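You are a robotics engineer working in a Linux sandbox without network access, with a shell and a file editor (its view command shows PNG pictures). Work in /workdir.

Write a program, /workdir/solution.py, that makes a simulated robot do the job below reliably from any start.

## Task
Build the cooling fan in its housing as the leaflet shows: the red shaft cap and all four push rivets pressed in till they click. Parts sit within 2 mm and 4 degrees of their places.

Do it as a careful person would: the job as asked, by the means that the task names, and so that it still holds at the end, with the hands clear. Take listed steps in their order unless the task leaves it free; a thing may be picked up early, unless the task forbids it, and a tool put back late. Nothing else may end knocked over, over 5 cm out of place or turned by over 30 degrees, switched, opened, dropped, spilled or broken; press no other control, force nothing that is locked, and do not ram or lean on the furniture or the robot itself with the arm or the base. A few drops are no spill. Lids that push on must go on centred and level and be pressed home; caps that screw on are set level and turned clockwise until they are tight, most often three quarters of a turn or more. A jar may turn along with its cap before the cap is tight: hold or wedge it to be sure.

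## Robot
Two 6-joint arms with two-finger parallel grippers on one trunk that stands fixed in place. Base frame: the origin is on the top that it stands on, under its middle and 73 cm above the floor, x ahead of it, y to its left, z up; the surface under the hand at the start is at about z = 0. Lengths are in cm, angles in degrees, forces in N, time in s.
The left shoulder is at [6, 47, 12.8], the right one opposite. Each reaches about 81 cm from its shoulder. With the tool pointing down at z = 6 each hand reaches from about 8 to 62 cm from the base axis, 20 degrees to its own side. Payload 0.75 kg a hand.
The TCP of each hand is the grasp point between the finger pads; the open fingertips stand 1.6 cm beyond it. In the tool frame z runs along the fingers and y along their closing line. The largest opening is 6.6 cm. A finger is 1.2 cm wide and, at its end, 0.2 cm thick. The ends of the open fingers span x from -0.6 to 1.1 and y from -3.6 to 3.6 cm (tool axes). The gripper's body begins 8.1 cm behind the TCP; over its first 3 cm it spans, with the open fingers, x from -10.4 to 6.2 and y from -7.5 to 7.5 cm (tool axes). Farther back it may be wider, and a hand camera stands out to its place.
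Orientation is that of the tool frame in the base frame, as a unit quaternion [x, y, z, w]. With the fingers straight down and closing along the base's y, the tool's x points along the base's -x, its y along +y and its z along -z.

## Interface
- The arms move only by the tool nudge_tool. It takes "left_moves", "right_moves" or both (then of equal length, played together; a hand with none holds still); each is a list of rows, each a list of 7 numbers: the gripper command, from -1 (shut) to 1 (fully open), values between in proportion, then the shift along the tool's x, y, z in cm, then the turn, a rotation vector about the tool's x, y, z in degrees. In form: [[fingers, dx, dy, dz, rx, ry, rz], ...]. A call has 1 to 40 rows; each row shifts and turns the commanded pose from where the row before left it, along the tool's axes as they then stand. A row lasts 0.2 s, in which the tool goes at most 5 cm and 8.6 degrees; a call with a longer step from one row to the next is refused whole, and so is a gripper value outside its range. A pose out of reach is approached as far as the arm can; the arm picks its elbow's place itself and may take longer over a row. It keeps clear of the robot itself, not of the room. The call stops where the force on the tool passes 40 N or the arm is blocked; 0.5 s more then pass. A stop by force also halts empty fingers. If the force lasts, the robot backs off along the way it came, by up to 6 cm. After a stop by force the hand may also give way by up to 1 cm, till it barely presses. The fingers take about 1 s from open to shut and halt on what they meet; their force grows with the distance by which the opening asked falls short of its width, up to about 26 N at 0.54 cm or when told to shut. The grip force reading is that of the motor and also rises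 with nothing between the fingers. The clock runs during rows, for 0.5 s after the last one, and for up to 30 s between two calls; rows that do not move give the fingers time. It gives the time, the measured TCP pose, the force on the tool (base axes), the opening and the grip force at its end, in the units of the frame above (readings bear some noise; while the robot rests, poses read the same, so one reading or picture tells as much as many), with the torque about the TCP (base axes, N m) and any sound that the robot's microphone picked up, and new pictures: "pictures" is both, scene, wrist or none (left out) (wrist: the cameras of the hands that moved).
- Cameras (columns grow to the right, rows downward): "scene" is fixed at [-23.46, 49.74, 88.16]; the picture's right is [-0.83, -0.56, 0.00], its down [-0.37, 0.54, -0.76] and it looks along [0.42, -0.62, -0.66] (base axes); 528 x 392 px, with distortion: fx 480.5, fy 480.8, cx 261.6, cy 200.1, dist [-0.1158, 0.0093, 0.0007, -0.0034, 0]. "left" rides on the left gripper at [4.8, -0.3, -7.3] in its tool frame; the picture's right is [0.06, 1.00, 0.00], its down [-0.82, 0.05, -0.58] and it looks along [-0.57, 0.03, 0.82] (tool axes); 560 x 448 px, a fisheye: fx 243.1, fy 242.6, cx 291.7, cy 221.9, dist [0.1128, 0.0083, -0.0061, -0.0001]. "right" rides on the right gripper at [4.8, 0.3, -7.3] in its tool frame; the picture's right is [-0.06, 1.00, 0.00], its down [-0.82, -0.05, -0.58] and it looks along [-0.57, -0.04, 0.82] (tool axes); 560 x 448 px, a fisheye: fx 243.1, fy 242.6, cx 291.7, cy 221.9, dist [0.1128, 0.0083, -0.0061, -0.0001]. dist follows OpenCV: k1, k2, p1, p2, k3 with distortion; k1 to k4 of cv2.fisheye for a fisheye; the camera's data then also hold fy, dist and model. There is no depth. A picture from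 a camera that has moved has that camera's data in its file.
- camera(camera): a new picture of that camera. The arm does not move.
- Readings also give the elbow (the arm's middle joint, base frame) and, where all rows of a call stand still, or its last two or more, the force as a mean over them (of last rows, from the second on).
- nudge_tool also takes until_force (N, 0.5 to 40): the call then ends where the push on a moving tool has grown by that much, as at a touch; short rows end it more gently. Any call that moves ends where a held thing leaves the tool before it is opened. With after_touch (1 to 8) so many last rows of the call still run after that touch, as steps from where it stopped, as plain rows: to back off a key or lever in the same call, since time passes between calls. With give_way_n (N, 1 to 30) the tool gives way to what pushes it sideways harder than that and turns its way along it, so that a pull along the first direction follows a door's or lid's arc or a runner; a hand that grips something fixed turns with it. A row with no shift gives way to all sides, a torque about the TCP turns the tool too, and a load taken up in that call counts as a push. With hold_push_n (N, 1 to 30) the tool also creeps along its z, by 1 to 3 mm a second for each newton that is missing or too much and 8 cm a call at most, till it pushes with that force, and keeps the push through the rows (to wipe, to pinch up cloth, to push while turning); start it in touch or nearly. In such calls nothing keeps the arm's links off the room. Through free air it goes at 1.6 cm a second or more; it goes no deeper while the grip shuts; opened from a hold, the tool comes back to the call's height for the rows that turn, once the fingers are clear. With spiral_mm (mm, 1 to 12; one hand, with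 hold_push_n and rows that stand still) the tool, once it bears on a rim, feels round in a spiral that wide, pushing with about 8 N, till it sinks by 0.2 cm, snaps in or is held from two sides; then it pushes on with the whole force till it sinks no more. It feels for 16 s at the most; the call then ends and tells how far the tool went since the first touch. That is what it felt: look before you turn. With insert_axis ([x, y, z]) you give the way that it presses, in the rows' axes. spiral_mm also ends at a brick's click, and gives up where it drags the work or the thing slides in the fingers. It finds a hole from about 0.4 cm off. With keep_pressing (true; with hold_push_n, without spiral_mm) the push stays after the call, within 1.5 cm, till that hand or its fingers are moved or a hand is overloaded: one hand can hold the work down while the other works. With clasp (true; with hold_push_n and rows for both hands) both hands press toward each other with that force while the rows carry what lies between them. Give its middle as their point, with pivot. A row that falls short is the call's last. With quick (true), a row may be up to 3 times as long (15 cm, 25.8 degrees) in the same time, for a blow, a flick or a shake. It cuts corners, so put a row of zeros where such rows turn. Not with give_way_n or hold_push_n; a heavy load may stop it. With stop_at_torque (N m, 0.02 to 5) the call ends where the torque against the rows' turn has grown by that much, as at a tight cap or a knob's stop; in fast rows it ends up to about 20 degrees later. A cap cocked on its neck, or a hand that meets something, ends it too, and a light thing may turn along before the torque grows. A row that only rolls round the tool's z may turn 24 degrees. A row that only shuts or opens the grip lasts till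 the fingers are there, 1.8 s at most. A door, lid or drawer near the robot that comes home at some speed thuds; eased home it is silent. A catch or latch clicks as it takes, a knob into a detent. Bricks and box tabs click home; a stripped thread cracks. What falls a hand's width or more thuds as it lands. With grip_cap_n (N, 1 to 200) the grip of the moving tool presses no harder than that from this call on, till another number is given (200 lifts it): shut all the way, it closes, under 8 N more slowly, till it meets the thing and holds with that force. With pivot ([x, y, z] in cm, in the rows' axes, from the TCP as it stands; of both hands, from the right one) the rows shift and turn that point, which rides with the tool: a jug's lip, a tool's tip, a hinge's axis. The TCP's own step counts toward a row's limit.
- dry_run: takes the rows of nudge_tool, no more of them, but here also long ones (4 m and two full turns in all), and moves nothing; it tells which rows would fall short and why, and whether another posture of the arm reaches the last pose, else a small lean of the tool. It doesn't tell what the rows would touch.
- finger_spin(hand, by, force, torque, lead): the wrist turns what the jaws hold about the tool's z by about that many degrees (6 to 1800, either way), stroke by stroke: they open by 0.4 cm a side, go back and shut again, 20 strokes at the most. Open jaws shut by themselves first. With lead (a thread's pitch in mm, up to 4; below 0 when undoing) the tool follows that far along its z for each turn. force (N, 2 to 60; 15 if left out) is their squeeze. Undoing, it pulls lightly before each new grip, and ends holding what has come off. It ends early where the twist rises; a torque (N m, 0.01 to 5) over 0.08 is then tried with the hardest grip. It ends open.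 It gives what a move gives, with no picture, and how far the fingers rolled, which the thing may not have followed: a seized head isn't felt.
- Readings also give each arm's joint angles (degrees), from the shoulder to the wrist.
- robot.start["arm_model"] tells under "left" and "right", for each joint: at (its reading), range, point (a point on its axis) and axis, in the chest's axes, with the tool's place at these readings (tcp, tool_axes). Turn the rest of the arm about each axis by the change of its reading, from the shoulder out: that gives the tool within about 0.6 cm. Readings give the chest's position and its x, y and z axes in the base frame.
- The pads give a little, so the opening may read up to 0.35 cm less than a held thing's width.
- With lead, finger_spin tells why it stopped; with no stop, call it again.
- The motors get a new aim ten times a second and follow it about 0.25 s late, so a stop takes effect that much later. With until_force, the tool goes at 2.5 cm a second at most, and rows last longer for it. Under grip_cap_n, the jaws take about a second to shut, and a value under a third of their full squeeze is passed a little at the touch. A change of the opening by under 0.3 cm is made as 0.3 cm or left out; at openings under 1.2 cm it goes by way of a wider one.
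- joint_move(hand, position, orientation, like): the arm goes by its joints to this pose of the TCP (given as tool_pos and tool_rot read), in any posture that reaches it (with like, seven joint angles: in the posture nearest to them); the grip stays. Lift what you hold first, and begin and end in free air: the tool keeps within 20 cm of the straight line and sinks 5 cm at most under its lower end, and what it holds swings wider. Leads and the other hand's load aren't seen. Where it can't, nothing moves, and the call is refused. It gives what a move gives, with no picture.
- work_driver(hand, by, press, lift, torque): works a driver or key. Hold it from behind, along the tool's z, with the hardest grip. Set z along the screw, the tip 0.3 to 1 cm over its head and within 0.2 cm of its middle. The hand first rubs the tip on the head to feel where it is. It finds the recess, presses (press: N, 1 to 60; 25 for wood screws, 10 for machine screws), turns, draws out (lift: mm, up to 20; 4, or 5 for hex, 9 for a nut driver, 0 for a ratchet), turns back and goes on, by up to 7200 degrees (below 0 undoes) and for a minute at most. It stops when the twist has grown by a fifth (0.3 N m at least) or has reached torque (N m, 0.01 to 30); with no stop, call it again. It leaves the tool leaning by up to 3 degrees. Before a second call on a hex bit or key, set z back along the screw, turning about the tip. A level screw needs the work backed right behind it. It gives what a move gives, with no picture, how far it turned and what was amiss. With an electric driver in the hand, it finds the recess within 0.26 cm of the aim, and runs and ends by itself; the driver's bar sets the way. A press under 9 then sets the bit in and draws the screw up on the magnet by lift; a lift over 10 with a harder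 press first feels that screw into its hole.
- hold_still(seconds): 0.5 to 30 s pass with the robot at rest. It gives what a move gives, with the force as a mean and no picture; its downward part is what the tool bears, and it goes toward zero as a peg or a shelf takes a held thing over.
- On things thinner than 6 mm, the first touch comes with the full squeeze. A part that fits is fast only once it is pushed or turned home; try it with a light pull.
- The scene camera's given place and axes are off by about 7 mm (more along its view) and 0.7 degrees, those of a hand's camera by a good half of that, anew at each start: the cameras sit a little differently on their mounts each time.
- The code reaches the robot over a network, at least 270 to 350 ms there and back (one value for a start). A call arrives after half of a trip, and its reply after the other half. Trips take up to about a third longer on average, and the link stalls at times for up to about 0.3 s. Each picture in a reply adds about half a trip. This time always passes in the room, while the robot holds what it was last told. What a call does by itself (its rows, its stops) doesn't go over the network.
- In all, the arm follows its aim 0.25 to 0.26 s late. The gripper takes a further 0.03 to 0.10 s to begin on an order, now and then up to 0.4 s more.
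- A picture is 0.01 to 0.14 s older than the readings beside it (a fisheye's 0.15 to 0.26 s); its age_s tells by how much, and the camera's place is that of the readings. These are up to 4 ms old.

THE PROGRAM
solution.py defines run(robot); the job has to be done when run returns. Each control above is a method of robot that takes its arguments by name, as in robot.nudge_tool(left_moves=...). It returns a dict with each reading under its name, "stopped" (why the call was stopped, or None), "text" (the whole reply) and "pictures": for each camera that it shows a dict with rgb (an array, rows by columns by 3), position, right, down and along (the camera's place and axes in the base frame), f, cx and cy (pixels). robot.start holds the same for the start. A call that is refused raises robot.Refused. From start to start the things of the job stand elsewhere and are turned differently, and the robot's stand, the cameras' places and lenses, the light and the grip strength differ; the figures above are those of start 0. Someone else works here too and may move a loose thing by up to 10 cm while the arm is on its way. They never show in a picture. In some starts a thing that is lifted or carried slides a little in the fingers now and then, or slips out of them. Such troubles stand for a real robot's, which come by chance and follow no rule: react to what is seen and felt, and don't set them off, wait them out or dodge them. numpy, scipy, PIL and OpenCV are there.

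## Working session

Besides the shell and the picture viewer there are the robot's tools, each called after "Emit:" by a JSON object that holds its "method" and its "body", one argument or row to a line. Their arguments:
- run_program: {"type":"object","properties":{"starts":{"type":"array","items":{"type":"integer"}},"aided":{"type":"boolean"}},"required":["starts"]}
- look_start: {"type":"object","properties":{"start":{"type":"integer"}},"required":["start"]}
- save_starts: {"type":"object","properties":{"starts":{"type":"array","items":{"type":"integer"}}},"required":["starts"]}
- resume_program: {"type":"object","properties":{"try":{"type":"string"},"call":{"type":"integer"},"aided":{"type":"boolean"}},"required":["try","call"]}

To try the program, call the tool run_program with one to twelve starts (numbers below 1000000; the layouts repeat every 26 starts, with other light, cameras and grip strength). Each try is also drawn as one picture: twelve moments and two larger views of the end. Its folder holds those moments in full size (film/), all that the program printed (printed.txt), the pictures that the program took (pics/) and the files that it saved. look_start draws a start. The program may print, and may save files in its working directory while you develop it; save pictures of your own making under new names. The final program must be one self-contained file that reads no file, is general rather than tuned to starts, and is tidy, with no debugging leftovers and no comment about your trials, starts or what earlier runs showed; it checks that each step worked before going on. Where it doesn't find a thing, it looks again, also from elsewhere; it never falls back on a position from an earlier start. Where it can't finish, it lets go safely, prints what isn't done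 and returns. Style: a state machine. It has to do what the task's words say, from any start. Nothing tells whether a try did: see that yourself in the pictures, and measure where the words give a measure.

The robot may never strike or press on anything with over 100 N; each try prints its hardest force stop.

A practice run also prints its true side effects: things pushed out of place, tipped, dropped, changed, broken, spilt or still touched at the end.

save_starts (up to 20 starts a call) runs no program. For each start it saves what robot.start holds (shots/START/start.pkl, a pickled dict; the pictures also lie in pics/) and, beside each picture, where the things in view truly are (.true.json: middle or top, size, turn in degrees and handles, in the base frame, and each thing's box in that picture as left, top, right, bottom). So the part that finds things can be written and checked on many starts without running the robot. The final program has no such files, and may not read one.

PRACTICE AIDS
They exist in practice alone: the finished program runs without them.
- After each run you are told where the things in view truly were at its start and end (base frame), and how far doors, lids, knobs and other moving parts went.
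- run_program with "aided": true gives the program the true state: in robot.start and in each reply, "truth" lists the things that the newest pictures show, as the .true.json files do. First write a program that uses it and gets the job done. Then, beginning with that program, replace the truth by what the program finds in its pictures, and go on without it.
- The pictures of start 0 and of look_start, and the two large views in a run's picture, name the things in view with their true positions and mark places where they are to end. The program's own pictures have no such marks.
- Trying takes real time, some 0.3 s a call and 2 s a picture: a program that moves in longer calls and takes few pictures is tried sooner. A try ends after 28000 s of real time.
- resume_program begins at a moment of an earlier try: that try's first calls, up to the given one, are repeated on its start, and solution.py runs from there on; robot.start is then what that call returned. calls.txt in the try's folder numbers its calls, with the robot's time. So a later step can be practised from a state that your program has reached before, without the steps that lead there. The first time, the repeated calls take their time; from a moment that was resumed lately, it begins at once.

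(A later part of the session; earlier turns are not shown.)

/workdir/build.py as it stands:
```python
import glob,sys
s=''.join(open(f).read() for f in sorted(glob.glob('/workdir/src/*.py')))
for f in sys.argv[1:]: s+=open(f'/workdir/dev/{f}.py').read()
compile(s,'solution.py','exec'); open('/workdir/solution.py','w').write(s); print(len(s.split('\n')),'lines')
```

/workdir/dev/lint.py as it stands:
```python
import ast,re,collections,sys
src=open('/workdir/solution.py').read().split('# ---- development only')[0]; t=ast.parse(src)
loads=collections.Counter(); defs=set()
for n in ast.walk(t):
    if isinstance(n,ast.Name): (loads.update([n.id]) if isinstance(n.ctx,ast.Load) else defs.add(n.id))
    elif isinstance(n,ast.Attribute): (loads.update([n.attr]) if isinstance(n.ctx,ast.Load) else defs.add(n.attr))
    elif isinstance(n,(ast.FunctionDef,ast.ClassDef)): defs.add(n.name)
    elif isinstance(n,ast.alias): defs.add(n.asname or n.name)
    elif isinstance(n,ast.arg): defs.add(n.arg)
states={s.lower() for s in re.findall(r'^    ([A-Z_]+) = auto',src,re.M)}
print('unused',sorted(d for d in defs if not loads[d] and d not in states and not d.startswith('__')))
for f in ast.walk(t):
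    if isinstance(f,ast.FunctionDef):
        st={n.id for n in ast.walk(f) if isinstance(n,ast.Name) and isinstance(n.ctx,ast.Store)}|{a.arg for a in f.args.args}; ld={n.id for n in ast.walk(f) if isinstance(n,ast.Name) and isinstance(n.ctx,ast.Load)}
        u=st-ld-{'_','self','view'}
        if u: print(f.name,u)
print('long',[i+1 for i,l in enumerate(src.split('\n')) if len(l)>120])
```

Emit:
{"method": "run_program", "body": {
  "starts": [52,61,63,65,66,67,70,71],
  "aided": true
}}

```text
start 52: the program ran to its end; ended at 722 s after 422 calls; force stops 0; side effects: none; picture: runs/033_start52/film.png
truly, at the start (base frame, cm): fan housing middle [29.7, -3.3, 2.1], turned 82.0 degrees; fan rotor middle [37.2, -20.0, 1.2], turned -90.0 degrees; finger guard middle [31.7, -41.8, 1.4], turned -52.0 degrees; shaft cap middle [10.5, -9.7, 0.6], turned 146.0 degrees; push rivet middle [24.3, -21.1, 0.7], turned -47.0 degrees; push rivet middle [19.6, 4.3, 0.7], turned -92.0 degrees; push rivet middle [39.9, -8.2, 0.7], turned -178.0 degrees; push rivet middle [14.9, -23.2, 0.7], turned -159.0 degrees; power board leaflet middle [57.4, 35.0, 13.3], turned -90.0 degrees; pink parts pad middle [30.0, 55.5, 0.6], turned -90.0 degrees; cooling fan leaflet middle [56.9, -22.8, 13.3], turned -91.0 degrees; control card middle [36.5, 17.9, 3.2], turned 180.0 degrees; cartridge fuse middle [28.5, 17.8, 1.7], turned -90.0 degrees; cartridge fuse middle [22.5, 17.8, 1.7], turned -90.0 degrees; finned rectifier middle [37.0, 11.3, 3.0], turned 0.0 degrees; grey parts pad middle [30.0, 14.5, 1.1], turned -90.0 degrees
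truly, at the end (base frame, cm): fan housing middle [29.4, -3.4, 2.1], turned 85.0 degrees; fan rotor middle [29.4, -3.4, 2.2], turned -64.0 degrees; finger guard middle [29.4, -3.4, 4.9], turned -5.0 degrees; shaft cap middle [29.4, -3.4, 4.0], turned 140.0 degrees; push rivet middle [24.6, 2.3, 4.0], turned -39.0 degrees; push rivet middle [23.7, -8.2, 4.0], turned -63.0 degrees; push rivet middle [35.0, 1.4, 4.0], turned -156.0 degrees; push rivet middle [34.2, -9.1, 4.0], turned 141.0 degrees; cooling fan leaflet middle [56.9, -22.8, 13.3], turned -91.0 degrees; power board leaflet middle [57.4, 35.0, 13.3], turned -90.0 degrees; pink parts pad middle [30.0, 55.5, 0.6], turned -90.0 degrees; control card middle [36.5, 17.9, 3.2], turned 180.0 degrees; cartridge fuse middle [28.5, 17.8, 1.7], turned -90.0 degrees; cartridge fuse middle [22.5, 17.8, 1.7], turned -90.0 degrees; finned rectifier middle [37.0, 11.3, 3.0], turned 0.0 degrees; grey parts pad middle [30.0, 14.5, 1.1], turned -90.0 degrees
The fan is built.

start 61: the program ran to its end; ended at 921 s after 516 calls; force stops 0; side effects: none; picture: runs/033_start61/film.png
truly, at the start (base frame, cm): fan housing middle [39.5, -0.3, 2.1], turned 177.0 degrees; fan rotor middle [41.0, -23.1, 1.2], turned -95.0 degrees; finger guard middle [25.6, -32.4, 1.4], turned -176.0 degrees; shaft cap middle [15.4, -9.4, 0.6], turned 129.0 degrees; push rivet middle [37.4, -14.1, 0.7], turned 125.0 degrees; push rivet middle [17.7, -19.9, 0.7], turned 21.0 degrees; push rivet middle [42.6, -12.0, 0.7], turned -81.0 degrees; push rivet middle [31.9, -21.5, 0.7], turned -123.0 degrees; board transformer middle [34.0, 11.2, 2.9], turned 0.0 degrees; finned rectifier middle [42.0, 11.3, 3.0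], turned 0.0 degrees; terminal block middle [27.0, 11.2, 2.0], turned -90.0 degrees; control card middle [41.5, 17.9, 3.2], turned 180.0 degrees; grey parts pad middle [35.0, 14.5, 1.1], turned -90.0 degrees; cartridge fuse middle [33.5, 17.8, 1.7], turned -90.0 degrees; cooling fan leaflet middle [61.2, -26.8, 13.3], turned -86.0 degrees; cartridge fuse middle [27.5, 17.8, 1.7], turned -90.0 degrees
truly, at the end (base frame, cm): fan housing middle [39.2, -0.5, 2.1], turned 180.0 degrees; fan rotor middle [39.2, -0.5, 2.2], turned -41.0 degrees; finger guard middle [39.2, -0.5, 4.9], turned 90.0 degrees; shaft cap middle [39.2, -0.5, 4.0], turned 68.0 degrees; push rivet middle [44.4, 4.7, 4.0], turned -146.0 degrees; push rivet middle [33.9, 4.8, 4.0], turned 176.0 degrees; push rivet middle [44.4, -5.8, 4.0], turned -78.0 degrees; push rivet middle [33.9, -5.7, 4.0], turned -57.0 degrees; cooling fan leaflet middle [61.2, -26.8, 13.3], turned -86.0 degrees; pink parts pad middle [35.0, 55.5, 0.6], turned -90.0 degrees; control card middle [41.5, 17.9, 3.2], turned 180.0 degrees; power board leaflet middle [62.4, 35.0, 13.3], turned -90.0 degrees; cartridge fuse middle [33.5, 17.8, 1.7], turned -90.0 degrees; cartridge fuse middle [27.5, 17.8, 1.7], turned -90.0 degrees; grey parts pad middle [35.0, 14.5, 1.1], turned -90.0 degrees; board transformer middle [34.0, 11.2, 2.9], turned 0.0 degrees
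CHECK: the push rivet is not home
PUSH_HOME: the push rivet does not click
The fan is built.

start 63: the program ran to its end; ended at 793 s after 455 calls; force stops 0; side effects: none; picture: runs/033_start63/film.png
truly, at the start (base frame, cm): fan housing middle [37.8, -3.4, 2.1], turned 19.0 degrees; fan rotor middle [36.1, -21.4, 1.2], turned -72.0 degrees; finger guard middle [18.8, -29.9, 1.4], turned 8.0 degrees; shaft cap middle [7.2, -8.9, 0.6], turned -82.0 degrees; push rivet middle [25.5, -9.0, 0.7], turned -66.0 degrees; push rivet middle [13.1, -0.9, 0.7], turned 159.0 degrees; push rivet middle [41.7, -32.8, 0.7], turned -2.0 degrees; push rivet middle [14.5, -18.7, 0.7], turned 65.0 degrees; power board leaflet middle [57.4, 35.0, 13.3], turned -90.0 degrees; pink parts pad middle [30.0, 55.5, 0.6], turned -90.0 degrees; cooling fan leaflet middle [57.1, -22.7, 13.3], turned -90.0 degrees; control card middle [36.5, 17.9, 3.2], turned 180.0 degrees; cartridge fuse middle [28.5, 17.8, 1.7], turned -90.0 degrees; cartridge fuse middle [22.5, 17.8, 1.7], turned -90.0 degrees; grey parts pad middle [30.0, 14.5, 1.1], turned -90.0 degrees; finned rectifier middle [37.0, 11.3, 3.0], turned 0.0 degrees
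truly, at the end (base frame, cm): fan housing middle [37.9, -3.6, 2.1], turned 19.0 degrees; fan rotor middle [37.9, -3.6, 2.2], turned -76.0 degrees; finger guard middle [37.9, -3.6, 4.9], turned 109.0 degrees; shaft cap middle [37.9, -3.6, 4.0], turned -110.0 degrees; push rivet middle [41.2, 3.0, 4.0], turned -134.0 degrees; push rivet middle [34.6, -10.3, 4.0], turned 159.0 degrees; push rivet middle [44.6, -6.9, 4.0], turned -98.0 degrees; push rivet middle [31.3, -0.3, 4.0], turned -164.0 degrees; cooling fan leaflet middle [57.1, -22.7, 13.3], turned -90.0 degrees; power board leaflet middle [57.4, 35.0, 13.3], turned -90.0 degrees; pink parts pad middle [30.0, 55.5, 0.6], turned -90.0 degrees; control card middle [36.5, 17.9, 3.2], turned 180.0 degrees; cartridge fuse middle [28.5, 17.8, 1.7], turned -90.0 degrees; cartridge fuse middle [22.5, 17.8, 1.7], turned -90.0 degrees; grey parts pad middle [30.0, 14.5, 1.1], turned -90.0 degrees; finned rectifier middle [37.0, 11.3, 3.0], turned 0.0 degrees
CHECK: the push rivet is not home
The fan is built.

start 65: the program ran to its end; ended at 768 s after 414 calls; force stops 0; side effects: none; picture: runs/033_start65/film.png
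truly, at the start (base frame, cm): fan housing middle [42.7, -6.4, 2.1], turned 89.0 degrees; fan rotor middle [41.3, -20.8, 1.2], turned -98.0 degrees; finger guard middle [42.3, -37.0, 1.4], turned 107.0 degrees; shaft cap middle [17.4, -25.0, 0.6], turned 91.0 degrees; push rivet middle [29.3, -12.8, 0.7], turned 101.0 degrees; push rivet middle [30.0, -25.0, 0.7], turned 101.0 degrees; push rivet middle [26.2, 4.0, 0.7], turned 59.0 degrees; push rivet middle [30.9, -2.2, 0.7], turned 90.0 degrees; rivet rack middle [24.0, -9.0, 0.8], turned -90.0 degrees; board transformer middle [34.0, 11.2, 2.9], turned 0.0 degrees; terminal block middle [27.0, 11.2, 2.0], turned -90.0 degrees; finned rectifier middle [42.0, 11.3, 3.0], turned 0.0 degrees; grey parts pad middle [35.0, 14.5, 1.1], turned -90.0 degrees; cartridge fuse middle [27.5, 17.8, 1.7], turned -90.0 degrees; cartridge fuse middle [33.5, 17.8, 1.7], turned -90.0 degrees; control card middle [41.5, 17.9, 3.2], turned 180.0 degrees
truly, at the end (base frame, cm): fan housing middle [42.1, -6.7, 2.1], turned 90.0 degrees; fan rotor middle [42.1, -6.7, 2.2], turned -87.0 degrees; finger guard middle [42.1, -6.7, 4.9], turned -90.0 degrees; shaft cap middle [42.1, -6.7, 4.0], turned 91.0 degrees; push rivet middle [36.8, -11.9, 4.0], turned 162.0 degrees; push rivet middle [47.4, -1.5, 4.0], turned -130.0 degrees; push rivet middle [47.3, -12.0, 4.0], turned 149.0 degrees; push rivet middle [36.9, -1.4, 4.0], turned 161.0 degrees; pink parts pad middle [35.0, 55.5, 0.6], turned -90.0 degrees; cooling fan leaflet middle [61.7, -19.3, 13.3], turned -88.0 degrees; control card middle [41.5, 17.9, 3.2], turned 180.0 degrees; power board leaflet middle [62.4, 35.0, 13.3], turned -90.0 degrees; cartridge fuse middle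 [33.5, 17.8, 1.7], turned -90.0 degrees; cartridge fuse middle [27.5, 17.8, 1.7], turned -90.0 degrees; grey parts pad middle [35.0, 14.5, 1.1], turned -90.0 degrees; board transformer middle [34.0, 11.2, 2.9], turned 0.0 degrees
GRASP: stopped in row 4 (right hand): the held thing left the tool; the commanded pose is now the measured one
The fan is built.

start 66: the program ran to its end; ended at 915 s after 517 calls; force stops 0; side effects: none; picture: runs/033_start66/film.png
truly, at the start (base frame, cm): fan housing middle [43.4, -3.3, 2.1], turned 83.0 degrees; fan rotor middle [42.4, -19.3, 1.2], turned -107.0 degrees; finger guard middle [27.3, -40.1, 1.4], turned -5.0 degrees; shaft cap middle [30.9, -24.3, 0.6], turned 71.0 degrees; push rivet middle [21.6, 9.6, 0.7], turned -149.0 degrees; push rivet middle [32.2, -0.5, 0.7], turned 148.0 degrees; push rivet middle [22.1, -22.4, 0.7], turned -98.0 degrees; push rivet middle [17.5, -17.5, 0.7], turned -108.0 degrees; board transformer middle [34.0, 11.2, 2.9], turned 0.0 degrees; finned rectifier middle [42.0, 11.3, 3.0], turned 0.0 degrees; terminal block middle [27.0, 11.2, 2.0], turned -90.0 degrees; grey parts pad middle [35.0, 14.5, 1.1], turned -90.0 degrees; control card middle [41.5, 17.9, 3.2], turned 180.0 degrees; cartridge fuse middle [33.5, 17.8, 1.7], turned -90.0 degrees; cartridge fuse middle [27.5, 17.8, 1.7], turned -90.0 degrees; rivet rack middle [24.0, -9.0, 0.8], turned -90.0 degrees
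truly, at the end (base frame, cm): fan housing middle [43.2, -3.3, 2.1], turned 81.0 degrees; fan rotor middle [43.3, -3.3, 2.2], turned -128.0 degrees; finger guard middle [43.2, -3.3, 4.9], turned 171.0 degrees; shaft cap middle [43.2, -3.3, 4.0], turned 76.0 degrees; push rivet middle [37.2, -7.6, 4.0], turned 138.0 degrees; push rivet middle [47.6, -9.3, 4.0], turned -100.0 degrees; push rivet middle [49.3, 1.1, 4.0], turned -137.0 degrees; push rivet middle [38.9, 2.7, 4.0], turned -167.0 degrees; cooling fan leaflet middle [61.7, -22.6, 13.3], turned -90.0 degrees; pink parts pad middle [35.0, 55.5, 0.6], turned -90.0 degrees; control card middle [41.5, 17.9, 3.2], turned 180.0 degrees; power board leaflet middle [62.4, 35.0, 13.3], turned -90.0 degrees; cartridge fuse middle [33.5, 17.8, 1.7], turned -90.0 degrees; cartridge fuse middle [27.5, 17.8, 1.7], turned -90.0 degrees; grey parts pad middle [35.0, 14.5, 1.1], turned -90.0 degrees; board transformer middle [34.0, 11.2, 2.9], turned 0.0 degrees
CHECK: the finger guard is not home
The fan is built.

start 67: the program ran to its end; ended at 779 s after 458 calls; force stops 0; side effects: none; picture: runs/033_start67/film.png
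truly, at the start (base frame, cm): fan housing middle [36.0, -4.4, 2.1], turned -51.0 degrees; fan rotor middle [35.6, -21.6, 1.2], turned -71.0 degrees; finger guard middle [30.0, -36.5, 1.4], turned -90.0 degrees; shaft cap middle [21.4, -45.4, 0.6], turned -65.0 degrees; push rivet middle [23.5, -21.5, 0.7], turned -24.0 degrees; push rivet middle [24.2, -5.7, 0.7], turned 79.0 degrees; power board leaflet middle [57.4, 35.0, 13.3], turned -90.0 degrees; pink parts pad middle [30.0, 55.5, 0.6], turned -90.0 degrees; cooling fan leaflet middle [57.1, -23.5, 13.3], turned -91.0 degrees; control card middle [36.5, 17.9, 3.2], turned 180.0 degrees; cartridge fuse middle [28.5, 17.8, 1.7], turned -90.0 degrees; cartridge fuse middle [22.5, 17.8, 1.7], turned -90.0 degrees; grey parts pad middle [30.0, 14.5, 1.1], turned -90.0 degrees; finned rectifier middle [37.0, 11.3, 3.0], turned 0.0 degrees; board transformer middle [29.0, 11.2, 2.9], turned 0.0 degrees
truly, at the end (base frame, cm): fan housing middle [36.1, -4.4, 2.1], turned -50.0 degrees; fan rotor middle [36.1, -4.5, 2.2], turned -42.0 degrees; finger guard middle [36.2, -4.4, 4.9], turned -140.0 degrees; shaft cap middle [36.1, -4.4, 4.0], turned -98.0 degrees; push rivet middle [35.5, -11.8, 4.0], turned 162.0 degrees; push rivet middle [43.5, -5.1, 4.0], turned -109.0 degrees; push rivet middle [36.7, 3.0, 4.0], turned -169.0 degrees; push rivet middle [28.7, -3.8, 4.0], turned -139.0 degrees; cooling fan leaflet middle [57.1, -23.5, 13.3], turned -91.0 degrees; power board leaflet middle [57.4, 35.0, 13.3], turned -90.0 degrees; pink parts pad middle [30.0, 55.5, 0.6], turned -90.0 degrees; control card middle [36.5, 17.9, 3.2], turned 180.0 degrees; cartridge fuse middle [28.5, 17.8, 1.7], turned -90.0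 degrees; cartridge fuse middle [22.5, 17.8, 1.7], turned -90.0 degrees; grey parts pad middle [30.0, 14.5, 1.1], turned -90.0 degrees; finned rectifier middle [37.0, 11.3, 3.0], turned 0.0 degrees
The fan is built.

start 70: the program ran to its end; ended at 703 s after 415 calls; force stops 0; side effects: none; picture: runs/033_start70/film.png
truly, at the start (base frame, cm): fan housing middle [30.8, -4.7, 2.1], turned -87.0 degrees; fan rotor middle [34.3, -23.9, 1.2], turned -96.0 degrees; finger guard middle [12.2, -28.9, 1.4], turned 2.0 degrees; shaft cap middle [26.2, -14.7, 0.6], turned 11.0 degrees; push rivet middle [13.4, -6.6, 0.7], turned -93.0 degrees; push rivet middle [12.6, 0.2, 0.7], turned 136.0 degrees; push rivet middle [17.6, 4.7, 0.7], turned 119.0 degrees; push rivet middle [31.9, -35.6, 0.7], turned 178.0 degrees; cooling fan leaflet middle [53.0, -32.5, 13.3], turned -93.0 degrees; board transformer middle [29.0, 11.2, 2.9], turned 0.0 degrees; finned rectifier middle [37.0, 11.3, 3.0], turned 0.0 degrees; terminal block middle [22.0, 11.2, 2.0], turned -90.0 degrees; grey parts pad middle [30.0, 14.5, 1.1], turned -90.0 degrees; control card middle [36.5, 17.9, 3.2], turned 180.0 degrees; cartridge fuse middle [28.5, 17.8, 1.7], turned -90.0 degrees; rivet rack middle [19.0, -9.0, 0.8], turned -90.0 degrees
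truly, at the end (base frame, cm): fan housing middle [30.6, -5.4, 2.1], turned -86.0 degrees; fan rotor middle [30.6, -5.4, 2.2], turned -99.0 degrees; finger guard middle [30.7, -5.4, 4.9], turned -86.0 degrees; shaft cap middle [30.6, -5.4, 4.0], turned 1.0 degrees; push rivet middle [25.1, -0.5, 4.0], turned -33.0 degrees; push rivet middle [25.7, -11.0, 4.0], turned -53.0 degrees; push rivet middle [36.2, -10.3, 4.0], turned 152.0 degrees; push rivet middle [35.5, 0.2, 4.0], turned -126.0 degrees; cooling fan leaflet middle [53.0, -32.5, 13.3], turned -93.0 degrees; power board leaflet middle [57.4, 35.0, 13.3], turned -90.0 degrees; pink parts pad middle [30.0, 55.5, 0.6], turned -90.0 degrees; control card middle [36.5, 17.9, 3.2], turned 180.0 degrees; cartridge fuse middle [28.5, 17.8, 1.7], turned -90.0 degrees; cartridge fuse middle [22.5, 17.8, 1.7], turned -90.0 degrees; grey parts pad middle [30.0, 14.5, 1.1], turned -90.0 degrees; finned rectifier middle [37.0, 11.3, 3.0], turned 0.0 degrees
The fan is built.

start 71: the program ran to its end; ended at 745 s after 435 calls; force stops 0; side effects: none; picture: runs/033_start71/film.png
truly, at the start (base frame, cm): fan housing middle [29.7, -1.2, 2.1], turned -96.0 degrees; fan rotor middle [36.4, -15.2, 1.2], turned -91.0 degrees; finger guard middle [35.7, -45.3, 1.4], turned 70.0 degrees; shaft cap middle [28.0, -13.0, 0.6], turned -172.0 degrees; push rivet middle [11.3, -8.7, 0.7], turned 58.0 degrees; push rivet middle [29.7, -31.9, 0.7], turned -149.0 degrees; push rivet middle [14.4, -34.4, 0.7], turned 138.0 degrees; push rivet middle [10.1, 0.4, 0.7], turned -122.0 degrees; pink parts pad middle [30.0, 55.5, 0.6], turned -90.0 degrees; power board leaflet middle [57.4, 35.0,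 13.3], turned -90.0 degrees; control card middle [36.5, 17.9, 3.2], turned 180.0 degrees; cartridge fuse middle [28.5, 17.8, 1.7], turned -90.0 degrees; cartridge fuse middle [22.5, 17.8, 1.7], turned -90.0 degrees; grey parts pad middle [30.0, 14.5, 1.1], turned -90.0 degrees; finned rectifier middle [37.0, 11.3, 3.0], turned 0.0 degrees; board transformer middle [29.0, 11.2, 2.9], turned 0.0 degrees
truly, at the end (base frame, cm): fan housing middle [29.3, -1.4, 2.1], turned -95.0 degrees; fan rotor middle [29.3, -1.4, 2.2], turned -78.0 degrees; finger guard middle [29.3, -1.3, 4.9], turned 175.0 degrees; shaft cap middle [29.3, -1.4, 4.0], turned -154.0 degrees; push rivet middle [24.6, 4.3, 4.0], turned -37.0 degrees; push rivet middle [34.0, -7.1, 4.0], turned 146.0 degrees; push rivet middle [35.0, 3.4, 4.0], turned -157.0 degrees; push rivet middle [23.6, -6.1, 4.0], turned -60.0 degrees; pink parts pad middle [30.0, 55.5, 0.6], turned -90.0 degrees; power board leaflet middle [57.4, 35.0, 13.3], turned -90.0 degrees; cooling fan leaflet middle [55.7, -13.9, 13.3], turned -85.0 degrees; control card middle [36.5, 17.9, 3.2], turned 180.0 degrees; cartridge fuse middle [28.5, 17.8, 1.7], turned -90.0 degrees; cartridge fuse middle [22.5, 17.8, 1.7], turned -90.0 degrees; grey parts pad middle [30.0, 14.5, 1.1], turned -90.0 degrees; finned rectifier middle [37.0, 11.3, 3.0], turned 0.0 degrees
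The fan is built.
```

```bash
cd /workdir; ls; cat /tmp/stress.txt | tail -40; python dev/summ.py 033 | grep -v dry_run | head -80
```

```text
build.py
builds
dev
pics
runs
shots
solution.py
src
start0
survey.py
031_start26 ['5.8', '6.4', '5.9']
031_start27 ['6.8', '5.3', '5.6']
031_start28 ['5.7', '5.9', '6.1']
031_start30 ['6.4', 'no', '6.7']
031_start32 ['5.3', '5.4', '5.8']
031_start37 ['no', '4.8', '4.8']
031_start39 ['no', '6.0', '5.7']
031_start48 ['6.4', '5.6', '5.3']
032_start50 ['5.0', 'no', 'no']
032_start53 ['6.8', '5.5', '5.1']
032_start54 ['5.8', '6.4', '5.4']
032_start55 ['6.9', '7.1', '5.8']
032_start56 ['6.3', '5.4', '6.1']
032_start57 ['6.2', '6.5', '5.3']
032_start58 ['7.8', '7.7', '6.1']
033_start52 END 422 cpu 27 The fan is built. {} snap 6,12,6,6,6 a_cap 0.91 a_gua 0.92 a_riv 0.67 a_rot 0.90 c_cap 1.00 c_gua 0.91 c_hea 0.79 c_hub 0.93 fan 0.42 fanN 17.00 held 0.64
     heard s s s s s
033_start61 END 516 cpu 54 The fan is built. {'SEEK': 1, 'ALIGN': 10, 'PUSH_HOME': 2} snap 9,9,6,9,6 a_cap 0.98 a_gua 0.94 a_riv 0.87 a_rot 0.88 c_cap 1.00 c_gua 0.94 c_hea 0.75 c_hub 0.97 fan 0.73 fanN 6.00 held 0.65
     heard s PUSH_HOME:snap s s s
033_start63 END 455 cpu 28 The fan is built. {'PUSH_HOME': 1} snap 12,9,9,9,6 a_cap 0.76 a_gua 0.93 a_riv 0.68 a_rot 0.81 c_cap 1.00 c_gua 0.86 c_hea 0.79 c_hub 0.80 fan 0.71 fanN 6.00 held 0.61
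     heard s PUSH_HOME:snap s s s
033_start65 END 414 cpu 69 The fan is built. {'SEEK': 1, 'RECOVER': 1} snap 9,12,9,9,6 a_cap 0.98 a_gua 0.92 a_riv 0.76 a_rot 0.87 c_cap 1.00 c_gua 0.94 c_hea 0.88 c_hub 0.82 fan 0.76 fanN 23.00 held 0.67
     heard s s s s s
       !! TROUBLE 82 stopped in row 4 (right hand): the held thing left the tool; the comma | width 0.0 | ['stopped in row 4 (right hand): the held ']
033_start66 END 517 cpu 139 The fan is built. {'SEEK': 1, 'ALIGN': 8} snap 9,12,6,9,6 a_cap 0.91 a_gua 0.93 a_riv 0.67 a_rot 0.86 c_cap 0.98 c_gua 0.94 c_hea 0.79 c_hub 0.95 fan 0.77 fanN 15.00 held 0.54
     heard s s s s s
033_start67 END 458 cpu 28 The fan is built. {} snap 9,6,6,9,6 a_cap 0.96 a_gua 0.89 a_riv 0.71 a_rot 0.90 c_cap 1.00 c_gua 0.88 c_hea 0.79 c_hub 0.95 fan 0.70 fanN 23.00 held 0.58
     heard s s s s s
033_start70 END 415 cpu 27 The fan is built. {'ALIGN': 8} snap 12,15,9,6,6 a_cap 0.93 a_gua 0.99 a_riv 0.63 a_rot 0.83 c_cap 0.98 c_gua 0.92 c_hea 0.71 c_hub 0.82 fan 0.67 fanN 2.00 held 0.59
     heard s s s s s
033_start71 END 435 cpu 26 The fan is built. {} snap 9,9,9,12,6 a_cap 0.98 a_gua 0.91 a_riv 0.73 a_rot 0.87 c_cap 0.95 c_gua 0.87 c_hea 0.83 c_hub 1.00 fan 0.72 fanN 14.00 held 0.58
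     heard s s s s s
```

```bash
cd /workdir; python build.py; python dev/lint.py; wc -l solution.py; grep -n -i -E "truth|open\(|pickle|imwrite|\.save|np\.load|debug|trial|run 0|start [0-9]|TODO|XXX|trace|recorder" solution.py; grep -n "print(" solution.py; head -70 solution.py; cp solution.py builds/final_a.py
```

```text
2135 lines
unused ['_', 'redness']
finger_edges {'eye'}
hub_edges {'eye'}
long []
2134 solution.py
264:def traced(view, model, mask):
337:            at, normal, clear = traced(view, seen, view.blind if unmasked else view.hidden)
370:        at, normal, _ = traced(view, seen, mask)
827:    def open(self, opening):
1661:        hand.open(grip.opening)
1709:        self.hand.open(FULL_OPENING)
2068:        hand.open(self.part.release)
1486:                print(f"{state.name}: {trouble}")
1946:            print(f"APPROACH: there is no room to take the {part.name}")
2079:        print(f"CHECK: the {self.part.name} is not home")
2092:        print(f"PUSH_HOME: the {part.name} does not click")
2125:            print(f"FINISH: {trouble}")
2129:        print("Not done: " + ", ".join(missing) + "." if missing else "The fan is built.")
"""Builds the cooling fan in its housing: rotor, shaft cap, finger guard and four push rivets, in that order.

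The right hand does all the work, guided by its own camera. Parts are found and measured by fitting models of
their edges to the pictures; the housing also serves as the target from which the errors of the joint readings
and of the camera's mount are learnt. Job, at the end of the file, is the state machine. Each part is picked up,
lined up by eye, let down and checked; the cap and the rivets are pressed until their click is heard. A part that
slips or has been moved is sought again and fetched from wherever it lies.
"""

from collections import deque
from copy import copy
from dataclasses import dataclass, replace
from enum import Enum, auto
from functools import cached_property
from itertools import islice, product
from typing import Callable, Optional, Sequence

import cv2
import numpy as np
from scipy import ndimage
from scipy.optimize import least_squares
from scipy.spatial.transform import Rotation

# ---------------------------------------------------------------------------
# Rigid motions (4 x 4 matrices; lengths in cm, angles in degrees)
# ---------------------------------------------------------------------------

X, Y, Z = np.eye(3)


def unit(v):
    return v / (np.linalg.norm(v, axis=-1, keepdims=True) + 1e-12)


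def pose(rotation=np.eye(3), position=(0, 0, 0)):
    result = np.eye(4)
    result[:3, :3] = rotation
    result[:3, 3] = position
    return result


def shift(x=0.0, y=0.0, z=0.0):
    return pose(position=(x, y, z))


def turn(vector):
    return pose(cv2.Rodrigues(np.radians(vector, dtype=float))[0])


def placed(x, y, z=0.0, yaw=0.0):
    return shift(x, y, z) @ turn(Z * yaw)


def inverse(a):
    return pose(a[:3, :3].T, -a[:3, :3].T @ a[:3, 3])


def carry(a, points):
    return np.asarray(points) @ a[:3, :3].T + a[:3, 3]


def rotation_vector(rotation):
    return Rotation.from_matrix(rotation).as_rotvec(degrees=True)


def difference(a, b):
    """Shift and turn, in the outer frame's axes, that bring pose b to pose a."""
    return np.r_[a[:3, 3] - b[:3, 3], rotation_vector(a[:3, :3] @ b[:3, :3].T)]
```

Emit:
{"method": "run_program", "body": {
  "starts": [104,105,106,107,108,109,110,111]
}}

```text
start 104: the program ran to its end; ended at 930 s after 514 calls; force stops 0; side effects: none; picture: runs/034_start104/film.png
truly, at the start (base frame, cm): fan housing middle [29.7, -3.3, 2.1], turned 82.0 degrees; fan rotor middle [37.2, -20.0, 1.2], turned -90.0 degrees; finger guard middle [31.7, -41.8, 1.4], turned -52.0 degrees; shaft cap middle [10.5, -9.7, 0.6], turned 146.0 degrees; push rivet middle [24.3, -21.1, 0.7], turned -47.0 degrees; push rivet middle [19.6, 4.3, 0.7], turned -92.0 degrees; push rivet middle [39.9, -8.2, 0.7], turned -178.0 degrees; push rivet middle [14.9, -23.2, 0.7], turned -159.0 degrees; pink parts pad middle [30.0, 55.5, 0.6], turned -90.0 degrees; power board leaflet middle [57.4, 35.0, 13.3], turned -90.0 degrees; control card middle [36.5, 17.9, 3.2], turned 180.0 degrees; cartridge fuse middle [28.5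, 17.8, 1.7], turned -90.0 degrees; cartridge fuse middle [22.5, 17.8, 1.7], turned -90.0 degrees; grey parts pad middle [30.0, 14.5, 1.1], turned -90.0 degrees; finned rectifier middle [37.0, 11.3, 3.0], turned 0.0 degrees; cooling fan leaflet middle [56.9, -22.8, 13.3], turned -91.0 degrees
truly, at the end (base frame, cm): fan housing middle [29.4, -3.8, 2.1], turned 85.0 degrees; fan rotor middle [29.4, -3.8, 2.2], turned -64.0 degrees; finger guard middle [29.5, -3.8, 4.9], turned -5.0 degrees; shaft cap middle [29.4, -3.8, 4.0], turned 140.0 degrees; push rivet middle [35.1, 1.0, 4.0], turned -58.0 degrees; push rivet middle [23.7, -8.5, 4.0], turned -59.0 degrees; push rivet middle [24.7, 1.9, 4.0], turned -37.0 degrees; push rivet middle [34.2, -9.5, 4.0], turned 165.0 degrees; pink parts pad middle [30.0, 55.5, 0.6], turned -90.0 degrees; power board leaflet middle [57.4, 35.0, 13.3], turned -90.0 degrees; cooling fan leaflet middle [56.9, -22.8, 13.3], turned -91.0 degrees; control card middle [36.5, 17.9, 3.2], turned 180.0 degrees; cartridge fuse middle [28.5, 17.8, 1.7], turned -90.0 degrees; cartridge fuse middle [22.5, 17.8, 1.7], turned -90.0 degrees; grey parts pad middle [30.0, 14.5, 1.1], turned -90.0 degrees; finned rectifier middle [37.0, 11.3, 3.0], turned 0.0 degrees
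CARRY: stopped in row 5 (right hand): the held thing left the tool; the commanded pose is now the measured one
GRASP: stopped in row 7 (right hand): the held thing left the tool; the commanded pose is now the measured one
The fan is built.

start 105: the program ran to its end; ended at 748 s after 445 calls; force stops 0; side effects: none; picture: runs/034_start105/film.png
truly, at the start (base frame, cm): fan housing middle [36.0, -10.5, 2.1], turned -90.0 degrees; fan rotor middle [38.8, -25.9, 1.2], turned -76.0 degrees; finger guard middle [37.0, -42.3, 1.4], turned 120.0 degrees; shaft cap middle [10.3, -18.9, 0.6], turned -50.0 degrees; push rivet middle [15.5, -20.0, 0.7], turned 73.0 degrees; push rivet middle [45.2, -1.1, 0.7], turned 149.0 degrees; push rivet middle [35.7, -1.2, 0.7], turned -90.0 degrees; push rivet middle [27.8, -12.8, 0.7], turned -54.0 degrees; pink parts pad middle [35.0, 50.5, 0.6], turned -90.0 degrees; power board leaflet middle [62.4, 30.0, 13.3], turned -90.0 degrees; rivet rack middle [24.0, -14.0, 0.8], turned -90.0 degrees; cooling fan leaflet middle [60.2, -33.9, 13.3], turned -86.0 degrees; contact tip rack middle [26.0, 75.5, 0.6], turned -90.0 degrees; control card middle [41.5, 12.9, 3.2], turned 180.0 degrees; cartridge fuse middle [33.5, 12.8, 1.7], turned -90.0 degrees; cartridge fuse middle [27.5, 12.8, 1.7], turned -90.0 degrees
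truly, at the end (base frame, cm): fan housing middle [36.1, -10.6, 2.1], turned -91.0 degrees; fan rotor middle [36.1, -10.6, 2.2], turned -52.0 degrees; finger guard middle [36.1, -10.6, 4.9], turned 179.0 degrees; shaft cap middle [36.1, -10.6, 4.0], turned -80.0 degrees; push rivet middle [30.9, -5.3, 4.0], turned 135.0 degrees; push rivet middle [41.4, -5.4, 4.0], turned 147.0 degrees; push rivet middle [41.2, -15.9, 4.0], turned -44.0 degrees; push rivet middle [30.7, -15.8, 4.0], turned -41.0 degrees; cooling fan leaflet middle [60.2, -33.9, 13.3], turned -86.0 degrees; pink parts pad middle [35.0, 50.5, 0.6], turned -90.0 degrees; power board leaflet middle [62.4, 30.0, 13.3], turned -90.0 degrees; contact tip rack middle [26.0, 75.5, 0.6], turned -90.0 degrees; rivet rack middle [24.0, -14.0, 0.8], turned -90.0 degrees; control card middle [41.5, 12.9, 3.2], turned 180.0 degrees; cartridge fuse middle [33.5, 12.8, 1.7], turned -90.0 degrees; cartridge fuse middle [27.5, 12.8, 1.7], turned -90.0 degrees
CHECK: the push rivet is not home
The fan is built.

start 106: the program ran to its end; ended at 971 s after 540 calls; force stops 0; side effects: none; picture: runs/034_start106/film.png
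truly, at the start (base frame, cm): fan housing middle [36.1, -6.6, 2.1], turned -102.0 degrees; fan rotor middle [33.9, -21.7, 1.2], turned -90.0 degrees; finger guard middle [26.7, -39.0, 1.4], turned -42.0 degrees; shaft cap middle [11.5, -7.0, 0.6], turned 160.0 degrees; push rivet middle [23.2, -7.2, 0.7], turned 146.0 degrees; push rivet middle [21.8, -24.4, 0.7], turned 152.0 degrees; push rivet middle [41.8, -34.2, 0.7], turned 91.0 degrees; push rivet middle [38.9, 3.7, 0.7], turned 87.0 degrees; board transformer middle [29.0, 11.2, 2.9], turned 0.0 degrees; finned rectifier middle [37.0, 11.3, 3.0], turned 0.0 degrees; terminal block middle [22.0, 11.2, 2.0], turned -90.0 degrees; rivet rack middle [19.0, -9.0, 0.8], turned -90.0 degrees; grey parts pad middle [30.0, 14.5, 1.1], turned -90.0 degrees; control card middle [36.5, 17.9, 3.2], turned 180.0 degrees; cartridge fuse middle [28.5, 17.8, 1.7], turned -90.0 degrees; cartridge fuse middle [22.5, 17.8, 1.7], turned -90.0 degrees
truly, at the end (base frame, cm): fan housing middle [35.9, -6.9, 2.1], turned -105.0 degrees; fan rotor middle [36.0, -6.9, 2.2], turned -57.0 degrees; finger guard middle [36.0, -6.9, 4.9], turned 75.0 degrees; shaft cap middle [35.9, -6.9, 4.0], turned 144.0 degrees; push rivet middle [32.2, -0.5, 4.0], turned -155.0 degrees; push rivet middle [42.4, -3.2, 4.0], turned -157.0 degrees; push rivet middle [29.5, -10.6, 4.0], turned 170.0 degrees; push rivet middle [39.6, -13.4, 4.0], turned 108.0 degrees; cooling fan leaflet middle [57.3, -23.9, 13.3], turned -90.0 degrees; power board leaflet middle [57.4, 35.0, 13.3], turned -90.0 degrees; pink parts pad middle [30.0, 55.5, 0.6], turned -90.0 degrees; control card middle [36.5, 17.9, 3.2], turned 180.0 degrees; cartridge fuse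 middle [28.5, 17.8, 1.7], turned -90.0 degrees; cartridge fuse middle [22.5, 17.8, 1.7], turned -90.0 degrees; grey parts pad middle [30.0, 14.5, 1.1], turned -90.0 degrees; finned rectifier middle [37.0, 11.3, 3.0], turned 0.0 degrees
CHECK: the finger guard is not home
The fan is built.

start 107: the program ran to its end; ended at 1072 s after 574 calls; force stops 0; side effects: none; picture: runs/034_start107/film.png
truly, at the start (base frame, cm): fan housing middle [32.7, -8.9, 2.1], turned 110.0 degrees; fan rotor middle [32.2, -24.9, 1.2], turned -104.0 degrees; finger guard middle [27.6, -41.6, 1.4], turned 1.0 degrees; shaft cap middle [37.4, -34.1, 0.6], turned -60.0 degrees; push rivet middle [13.3, 1.9, 0.7], turned -45.0 degrees; push rivet middle [11.6, -8.5, 0.7], turned 150.0 degrees; push rivet middle [43.4, -21.9, 0.7], turned -37.0 degrees; push rivet middle [11.8, -24.2, 0.7], turned -96.0 degrees; pink parts pad middle [30.0, 50.5, 0.6], turned -90.0 degrees; power board leaflet middle [57.4, 30.0, 13.3], turned -90.0 degrees; cooling fan leaflet middle [57.1, -26.6, 13.3], turned -91.0 degrees; control card middle [36.5, 12.9, 3.2], turned 180.0 degrees; rivet rack middle [19.0, -14.0, 0.8], turned -90.0 degrees; contact tip rack middle [21.0, 75.5, 0.6], turned -90.0 degrees; cartridge fuse middle [28.5, 12.8, 1.7], turned -90.0 degrees; cartridge fuse middle [22.5, 12.8, 1.7], turned -90.0 degrees
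truly, at the end (base frame, cm): fan housing middle [32.8, -9.1, 2.1], turned 111.0 degrees; fan rotor middle [32.8, -9.1, 2.2], turned -96.0 degrees; finger guard middle [32.8, -9.1, 4.9], turned 21.0 degrees; shaft cap middle [32.8, -9.1, 4.0], turned -15.0 degrees; push rivet middle [39.6, -12.1, 4.0], turned -69.0 degrees; push rivet middle [29.8, -15.9, 4.0], turned 145.0 degrees; push rivet middle [35.8, -2.3, 4.0], turned 9.0 degrees; push rivet middle [26.0, -6.2, 4.0], turned -29.0 degrees; cooling fan leaflet middle [57.1, -26.6, 13.3], turned -91.0 degrees; pink parts pad middle [30.0, 50.5, 0.6], turned -90.0 degrees; power board leaflet middle [57.4, 30.0, 13.3], turned -90.0 degrees; control card middle [36.5, 12.9, 3.2], turned 180.0 degrees; contact tip rack middle [21.0, 75.5, 0.6], turned -90.0 degrees; cartridge fuse middle [28.5, 12.8, 1.7], turned -90.0 degrees; rivet rack middle [19.0, -14.0, 0.8], turned -90.0 degrees; cartridge fuse middle [22.5, 12.8, 1.7], turned -90.0 degrees
GRASP: stopped in row 7 (right hand): the held thing left the tool; the commanded pose is now the measured one
CARRY: stopped in row 5 (right hand): the held thing left the tool; the commanded pose is now the measured one
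The fan is built.

start 108: the program ran to its end; ended at 890 s after 509 calls; force stops 0; side effects: none; picture: runs/034_start108/film.png
truly, at the start (base frame, cm): fan housing middle [34.9, -2.7, 2.1], turned 11.0 degrees; fan rotor middle [31.0, -17.7, 1.2], turned -88.0 degrees; finger guard middle [31.7, -38.3, 1.4], turned -125.0 degrees; shaft cap middle [24.2, 4.9, 0.6], turned -178.0 degrees; push rivet middle [14.5, 2.6, 0.7], turned 115.0 degrees; push rivet middle [39.9, -15.6, 0.7], turned 6.0 degrees; power board leaflet middle [57.4, 35.0, 13.3], turned -90.0 degrees; cooling fan leaflet middle [53.9, -21.9, 13.3], turned -91.0 degrees; pink parts pad middle [30.0, 55.5, 0.6], turned -90.0 degrees; control card middle [36.5, 17.9, 3.2], turned 180.0 degrees; cartridge fuse middle [28.5, 17.8, 1.7], turned -90.0 degrees; cartridge fuse middle [22.5, 17.8, 1.7], turned -90.0 degrees; grey parts pad middle [30.0, 14.5, 1.1], turned -90.0 degrees; finned rectifier middle [37.0, 11.3, 3.0], turned 0.0 degrees; board transformer middle [29.0, 11.2, 2.9], turned 0.0 degrees
truly, at the end (base frame, cm): fan housing middle [35.0, -3.2, 2.1], turned 10.0 degrees; fan rotor middle [35.0, -3.2, 2.2], turned -77.0 degrees; finger guard middle [35.0, -3.2, 4.9], turned 100.0 degrees; shaft cap middle [35.0, -3.2, 4.0], turned 114.0 degrees; push rivet middle [30.7, -9.2, 4.0], turned 139.0 degrees; push rivet middle [39.3, 2.9, 4.0], turned -164.0 degrees; push rivet middle [41.1, -7.5, 4.0], turned 157.0 degrees; cooling fan leaflet middle [53.9, -21.9, 13.3], turned -91.0 degrees; power board leaflet middle [57.4, 35.0, 13.3], turned -90.0 degrees; pink parts pad middle [30.0, 55.5, 0.6], turned -90.0 degrees; control card middle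 [36.5, 17.9, 3.2], turned 180.0 degrees; cartridge fuse middle [28.5, 17.8, 1.7], turned -90.0 degrees; cartridge fuse middle [22.5, 17.8, 1.7], turned -90.0 degrees; grey parts pad middle [30.0, 14.5, 1.1], turned -90.0 degrees; finned rectifier middle [37.0, 11.3, 3.0], turned 0.0 degrees; board transformer middle [29.0, 11.2, 2.9], turned 0.0 degrees
The fan is built.

start 109: the program ran to its end; ended at 781 s after 450 calls; force stops 0; side effects: none; picture: runs/034_start109/film.png
truly, at the start (base frame, cm): fan housing middle [35.7, -3.2, 2.1], turned -176.0 degrees; fan rotor middle [31.3, -17.9, 1.2], turned -89.0 degrees; finger guard middle [33.1, -41.2, 1.4], turned 16.0 degrees; shaft cap middle [24.1, 2.9, 0.6], turned -31.0 degrees; push rivet middle [12.3, -6.2, 0.7], turned -5.0 degrees; push rivet middle [15.2, -10.6, 0.7], turned -48.0 degrees; push rivet middle [12.6, -28.8, 0.7], turned -10.0 degrees; power board leaflet middle [57.4, 35.0, 13.3], turned -90.0 degrees; pink parts pad middle [30.0, 55.5, 0.6], turned -90.0 degrees; cooling fan leaflet middle [57.4, -22.0, 13.3], turned -90.0 degrees; control card middle [36.5, 17.9, 3.2], turned 180.0 degrees; cartridge fuse middle [28.5, 17.8, 1.7], turned -90.0 degrees; cartridge fuse middle [22.5, 17.8, 1.7], turned -90.0 degrees; grey parts pad middle [30.0, 14.5, 1.1], turned -90.0 degrees; finned rectifier middle [37.0, 11.3, 3.0], turned 0.0 degrees; board transformer middle [29.0, 11.2, 2.9], turned 0.0 degrees
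truly, at the end (base frame, cm): fan housing middle [35.6, -3.6, 2.1], turned -176.0 degrees; fan rotor middle [35.6, -3.6, 2.2], turned -84.0 degrees; finger guard middle [35.6, -3.6, 4.9], turned 4.0 degrees; shaft cap middle [35.6, -3.6, 4.0], turned -51.0 degrees; push rivet middle [30.0, 1.3, 4.0], turned -75.0 degrees; push rivet middle [30.7, -9.2, 4.0], turned 154.0 degrees; push rivet middle [41.2, -8.5, 4.0], turned -101.0 degrees; push rivet middle [40.5, 2.0, 4.0], turned -148.0 degrees; cooling fan leaflet middle [57.4, -22.0, 13.3], turned -90.0 degrees; power board leaflet middle [57.4, 35.0, 13.3], turned -90.0 degrees; pink parts pad middle [30.0, 55.5, 0.6], turned -90.0 degrees; control card middle [36.5, 17.9, 3.2], turned 180.0 degrees; cartridge fuse middle [28.5, 17.8, 1.7], turned -90.0 degrees; cartridge fuse middle [22.5, 17.8, 1.7], turned -90.0 degrees; grey parts pad middle [30.0, 14.5, 1.1], turned -90.0 degrees; finned rectifier middle [37.0, 11.3, 3.0], turned 0.0 degrees
GRASP: stopped in row 5 (right hand): the held thing left the tool; the commanded pose is now the measured one
The fan is built.

start 110: the program ran to its end; ended at 856 s after 472 calls; force stops 0; side effects: none; picture: runs/034_start110/film.png
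truly, at the start (base frame, cm): fan housing middle [37.0, -10.9, 2.1], turned 92.0 degrees; fan rotor middle [35.8, -26.5, 1.2], turned -83.0 degrees; finger guard middle [27.7, -45.0, 1.4], turned 154.0 degrees; shaft cap middle [41.4, -39.4, 0.6], turned 128.0 degrees; push rivet middle [14.4, -11.5, 0.7], turned 101.0 degrees; push rivet middle [18.0, -16.1, 0.7], turned -130.0 degrees; push rivet middle [44.7, -1.3, 0.7], turned -35.0 degrees; push rivet middle [45.4, -21.7, 0.7], turned -82.0 degrees; pink parts pad middle [35.0, 50.5, 0.6], turned -90.0 degrees; power board leaflet middle [62.4, 30.0, 13.3], turned -90.0 degrees; cooling fan leaflet middle [59.8, -28.1, 13.3], turned -90.0 degrees; contact tip rack middle [26.0, 75.5, 0.6], turned -90.0 degrees; control card middle [41.5, 12.9, 3.2], turned 180.0 degrees; cartridge fuse middle [33.5, 12.8, 1.7], turned -90.0 degrees; rivet rack middle [24.0, -14.0, 0.8], turned -90.0 degrees; cartridge fuse middle [27.5, 12.8, 1.7], turned -90.0 degrees
truly, at the end (base frame, cm): fan housing middle [32.8, -5.7, 2.1], turned 90.0 degrees; fan rotor middle [32.8, -5.8, 2.2], turned -44.0 degrees; finger guard middle [32.8, -5.7, 4.9], turned -90.0 degrees; shaft cap middle [32.8, -5.7, 4.0], turned 179.0 degrees; push rivet middle [27.5, -11.0, 4.0], turned 131.0 degrees; push rivet middle [38.0, -11.0, 4.0], turned 146.0 degrees; push rivet middle [38.1, -0.5, 4.0], turned -39.0 degrees; push rivet middle [27.6, -0.5, 4.0], turned -54.0 degrees; cooling fan leaflet middle [59.8, -28.1, 13.3], turned -90.0 degrees; pink parts pad middle [35.0, 50.5, 0.6], turned -90.0 degrees; power board leaflet middle [62.4, 30.0, 13.3], turned -90.0 degrees; rivet rack middle [24.0, -14.0, 0.8], turned -90.0 degrees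; contact tip rack middle [26.0, 75.5, 0.6], turned -90.0 degrees; control card middle [41.5, 12.9, 3.2], turned 180.0 degrees; cartridge fuse middle [33.5, 12.8, 1.7], turned -90.0 degrees; cartridge fuse middle [27.5, 12.8, 1.7], turned -90.0 degrees
The fan is built.

start 111: the program ran to its end; ended at 924 s after 513 calls; force stops 0; side effects: none; picture: runs/034_start111/film.png
truly, at the start (base frame, cm): fan housing middle [30.0, -7.2, 2.1], turned -99.0 degrees; fan rotor middle [31.1, -23.8, 1.2], turned -90.0 degrees; finger guard middle [30.1, -39.8, 1.4], turned 169.0 degrees; shaft cap middle [9.2, -22.6, 0.6], turned -138.0 degrees; push rivet middle [32.6, 3.7, 0.7], turned 151.0 degrees; push rivet middle [43.1, -29.1, 0.7], turned -109.0 degrees; push rivet middle [10.9, -30.6, 0.7], turned 10.0 degrees; push rivet middle [11.7, -26.3, 0.7], turned 8.0 degrees; pink parts pad middle [30.0, 55.5, 0.6], turned -90.0 degrees; power board leaflet middle [57.4, 35.0, 13.3], turned -90.0 degrees; control card middle [36.5, 17.9, 3.2], turned 180.0 degrees; cartridge fuse middle [28.5, 17.8, 1.7], turned -90.0 degrees; cartridge fuse middle [22.5, 17.8, 1.7], turned -90.0 degrees; grey parts pad middle [30.0, 14.5, 1.1], turned -90.0 degrees; finned rectifier middle [37.0, 11.3, 3.0], turned 0.0 degrees; cooling fan leaflet middle [55.9, -18.9, 13.3], turned -89.0 degrees
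truly, at the end (base frame, cm): fan housing middle [29.8, -7.3, 2.1], turned -100.0 degrees; fan rotor middle [29.8, -7.3, 2.2], turned -112.0 degrees; finger guard middle [29.8, -7.3, 4.9], turned -100.0 degrees; shaft cap middle [29.8, -7.3, 4.0], turned -162.0 degrees; push rivet middle [35.9, -3.0, 4.0], turned -59.0 degrees; push rivet middle [34.1, -13.4, 4.0], turned -48.0 degrees; push rivet middle [23.7, -11.6, 4.0], turned -42.0 degrees; pink parts pad middle [30.0, 55.5, 0.6], turned -90.0 degrees; power board leaflet middle [57.4, 35.0, 13.3], turned -90.0 degrees; cooling fan leaflet middle [55.9, -18.9, 13.3], turned -89.0 degrees; control card middle [36.5, 17.9, 3.2], turned 180.0 degrees; cartridge fuse middle [28.5, 17.8, 1.7], turned -90.0 degrees; cartridge fuse middle [22.5, 17.8, 1.7], turned -90.0 degrees; grey parts pad middle [30.0, 14.5, 1.1], turned -90.0 degrees; finned rectifier middle [37.0, 11.3, 3.0], turned 0.0 degrees; board transformer middle [29.0, 11.2, 2.9], turned 0.0 degrees
GRASP: stopped in row 7 (right hand): the held thing left the tool; the commanded pose is now the measured one
The fan is built.
```

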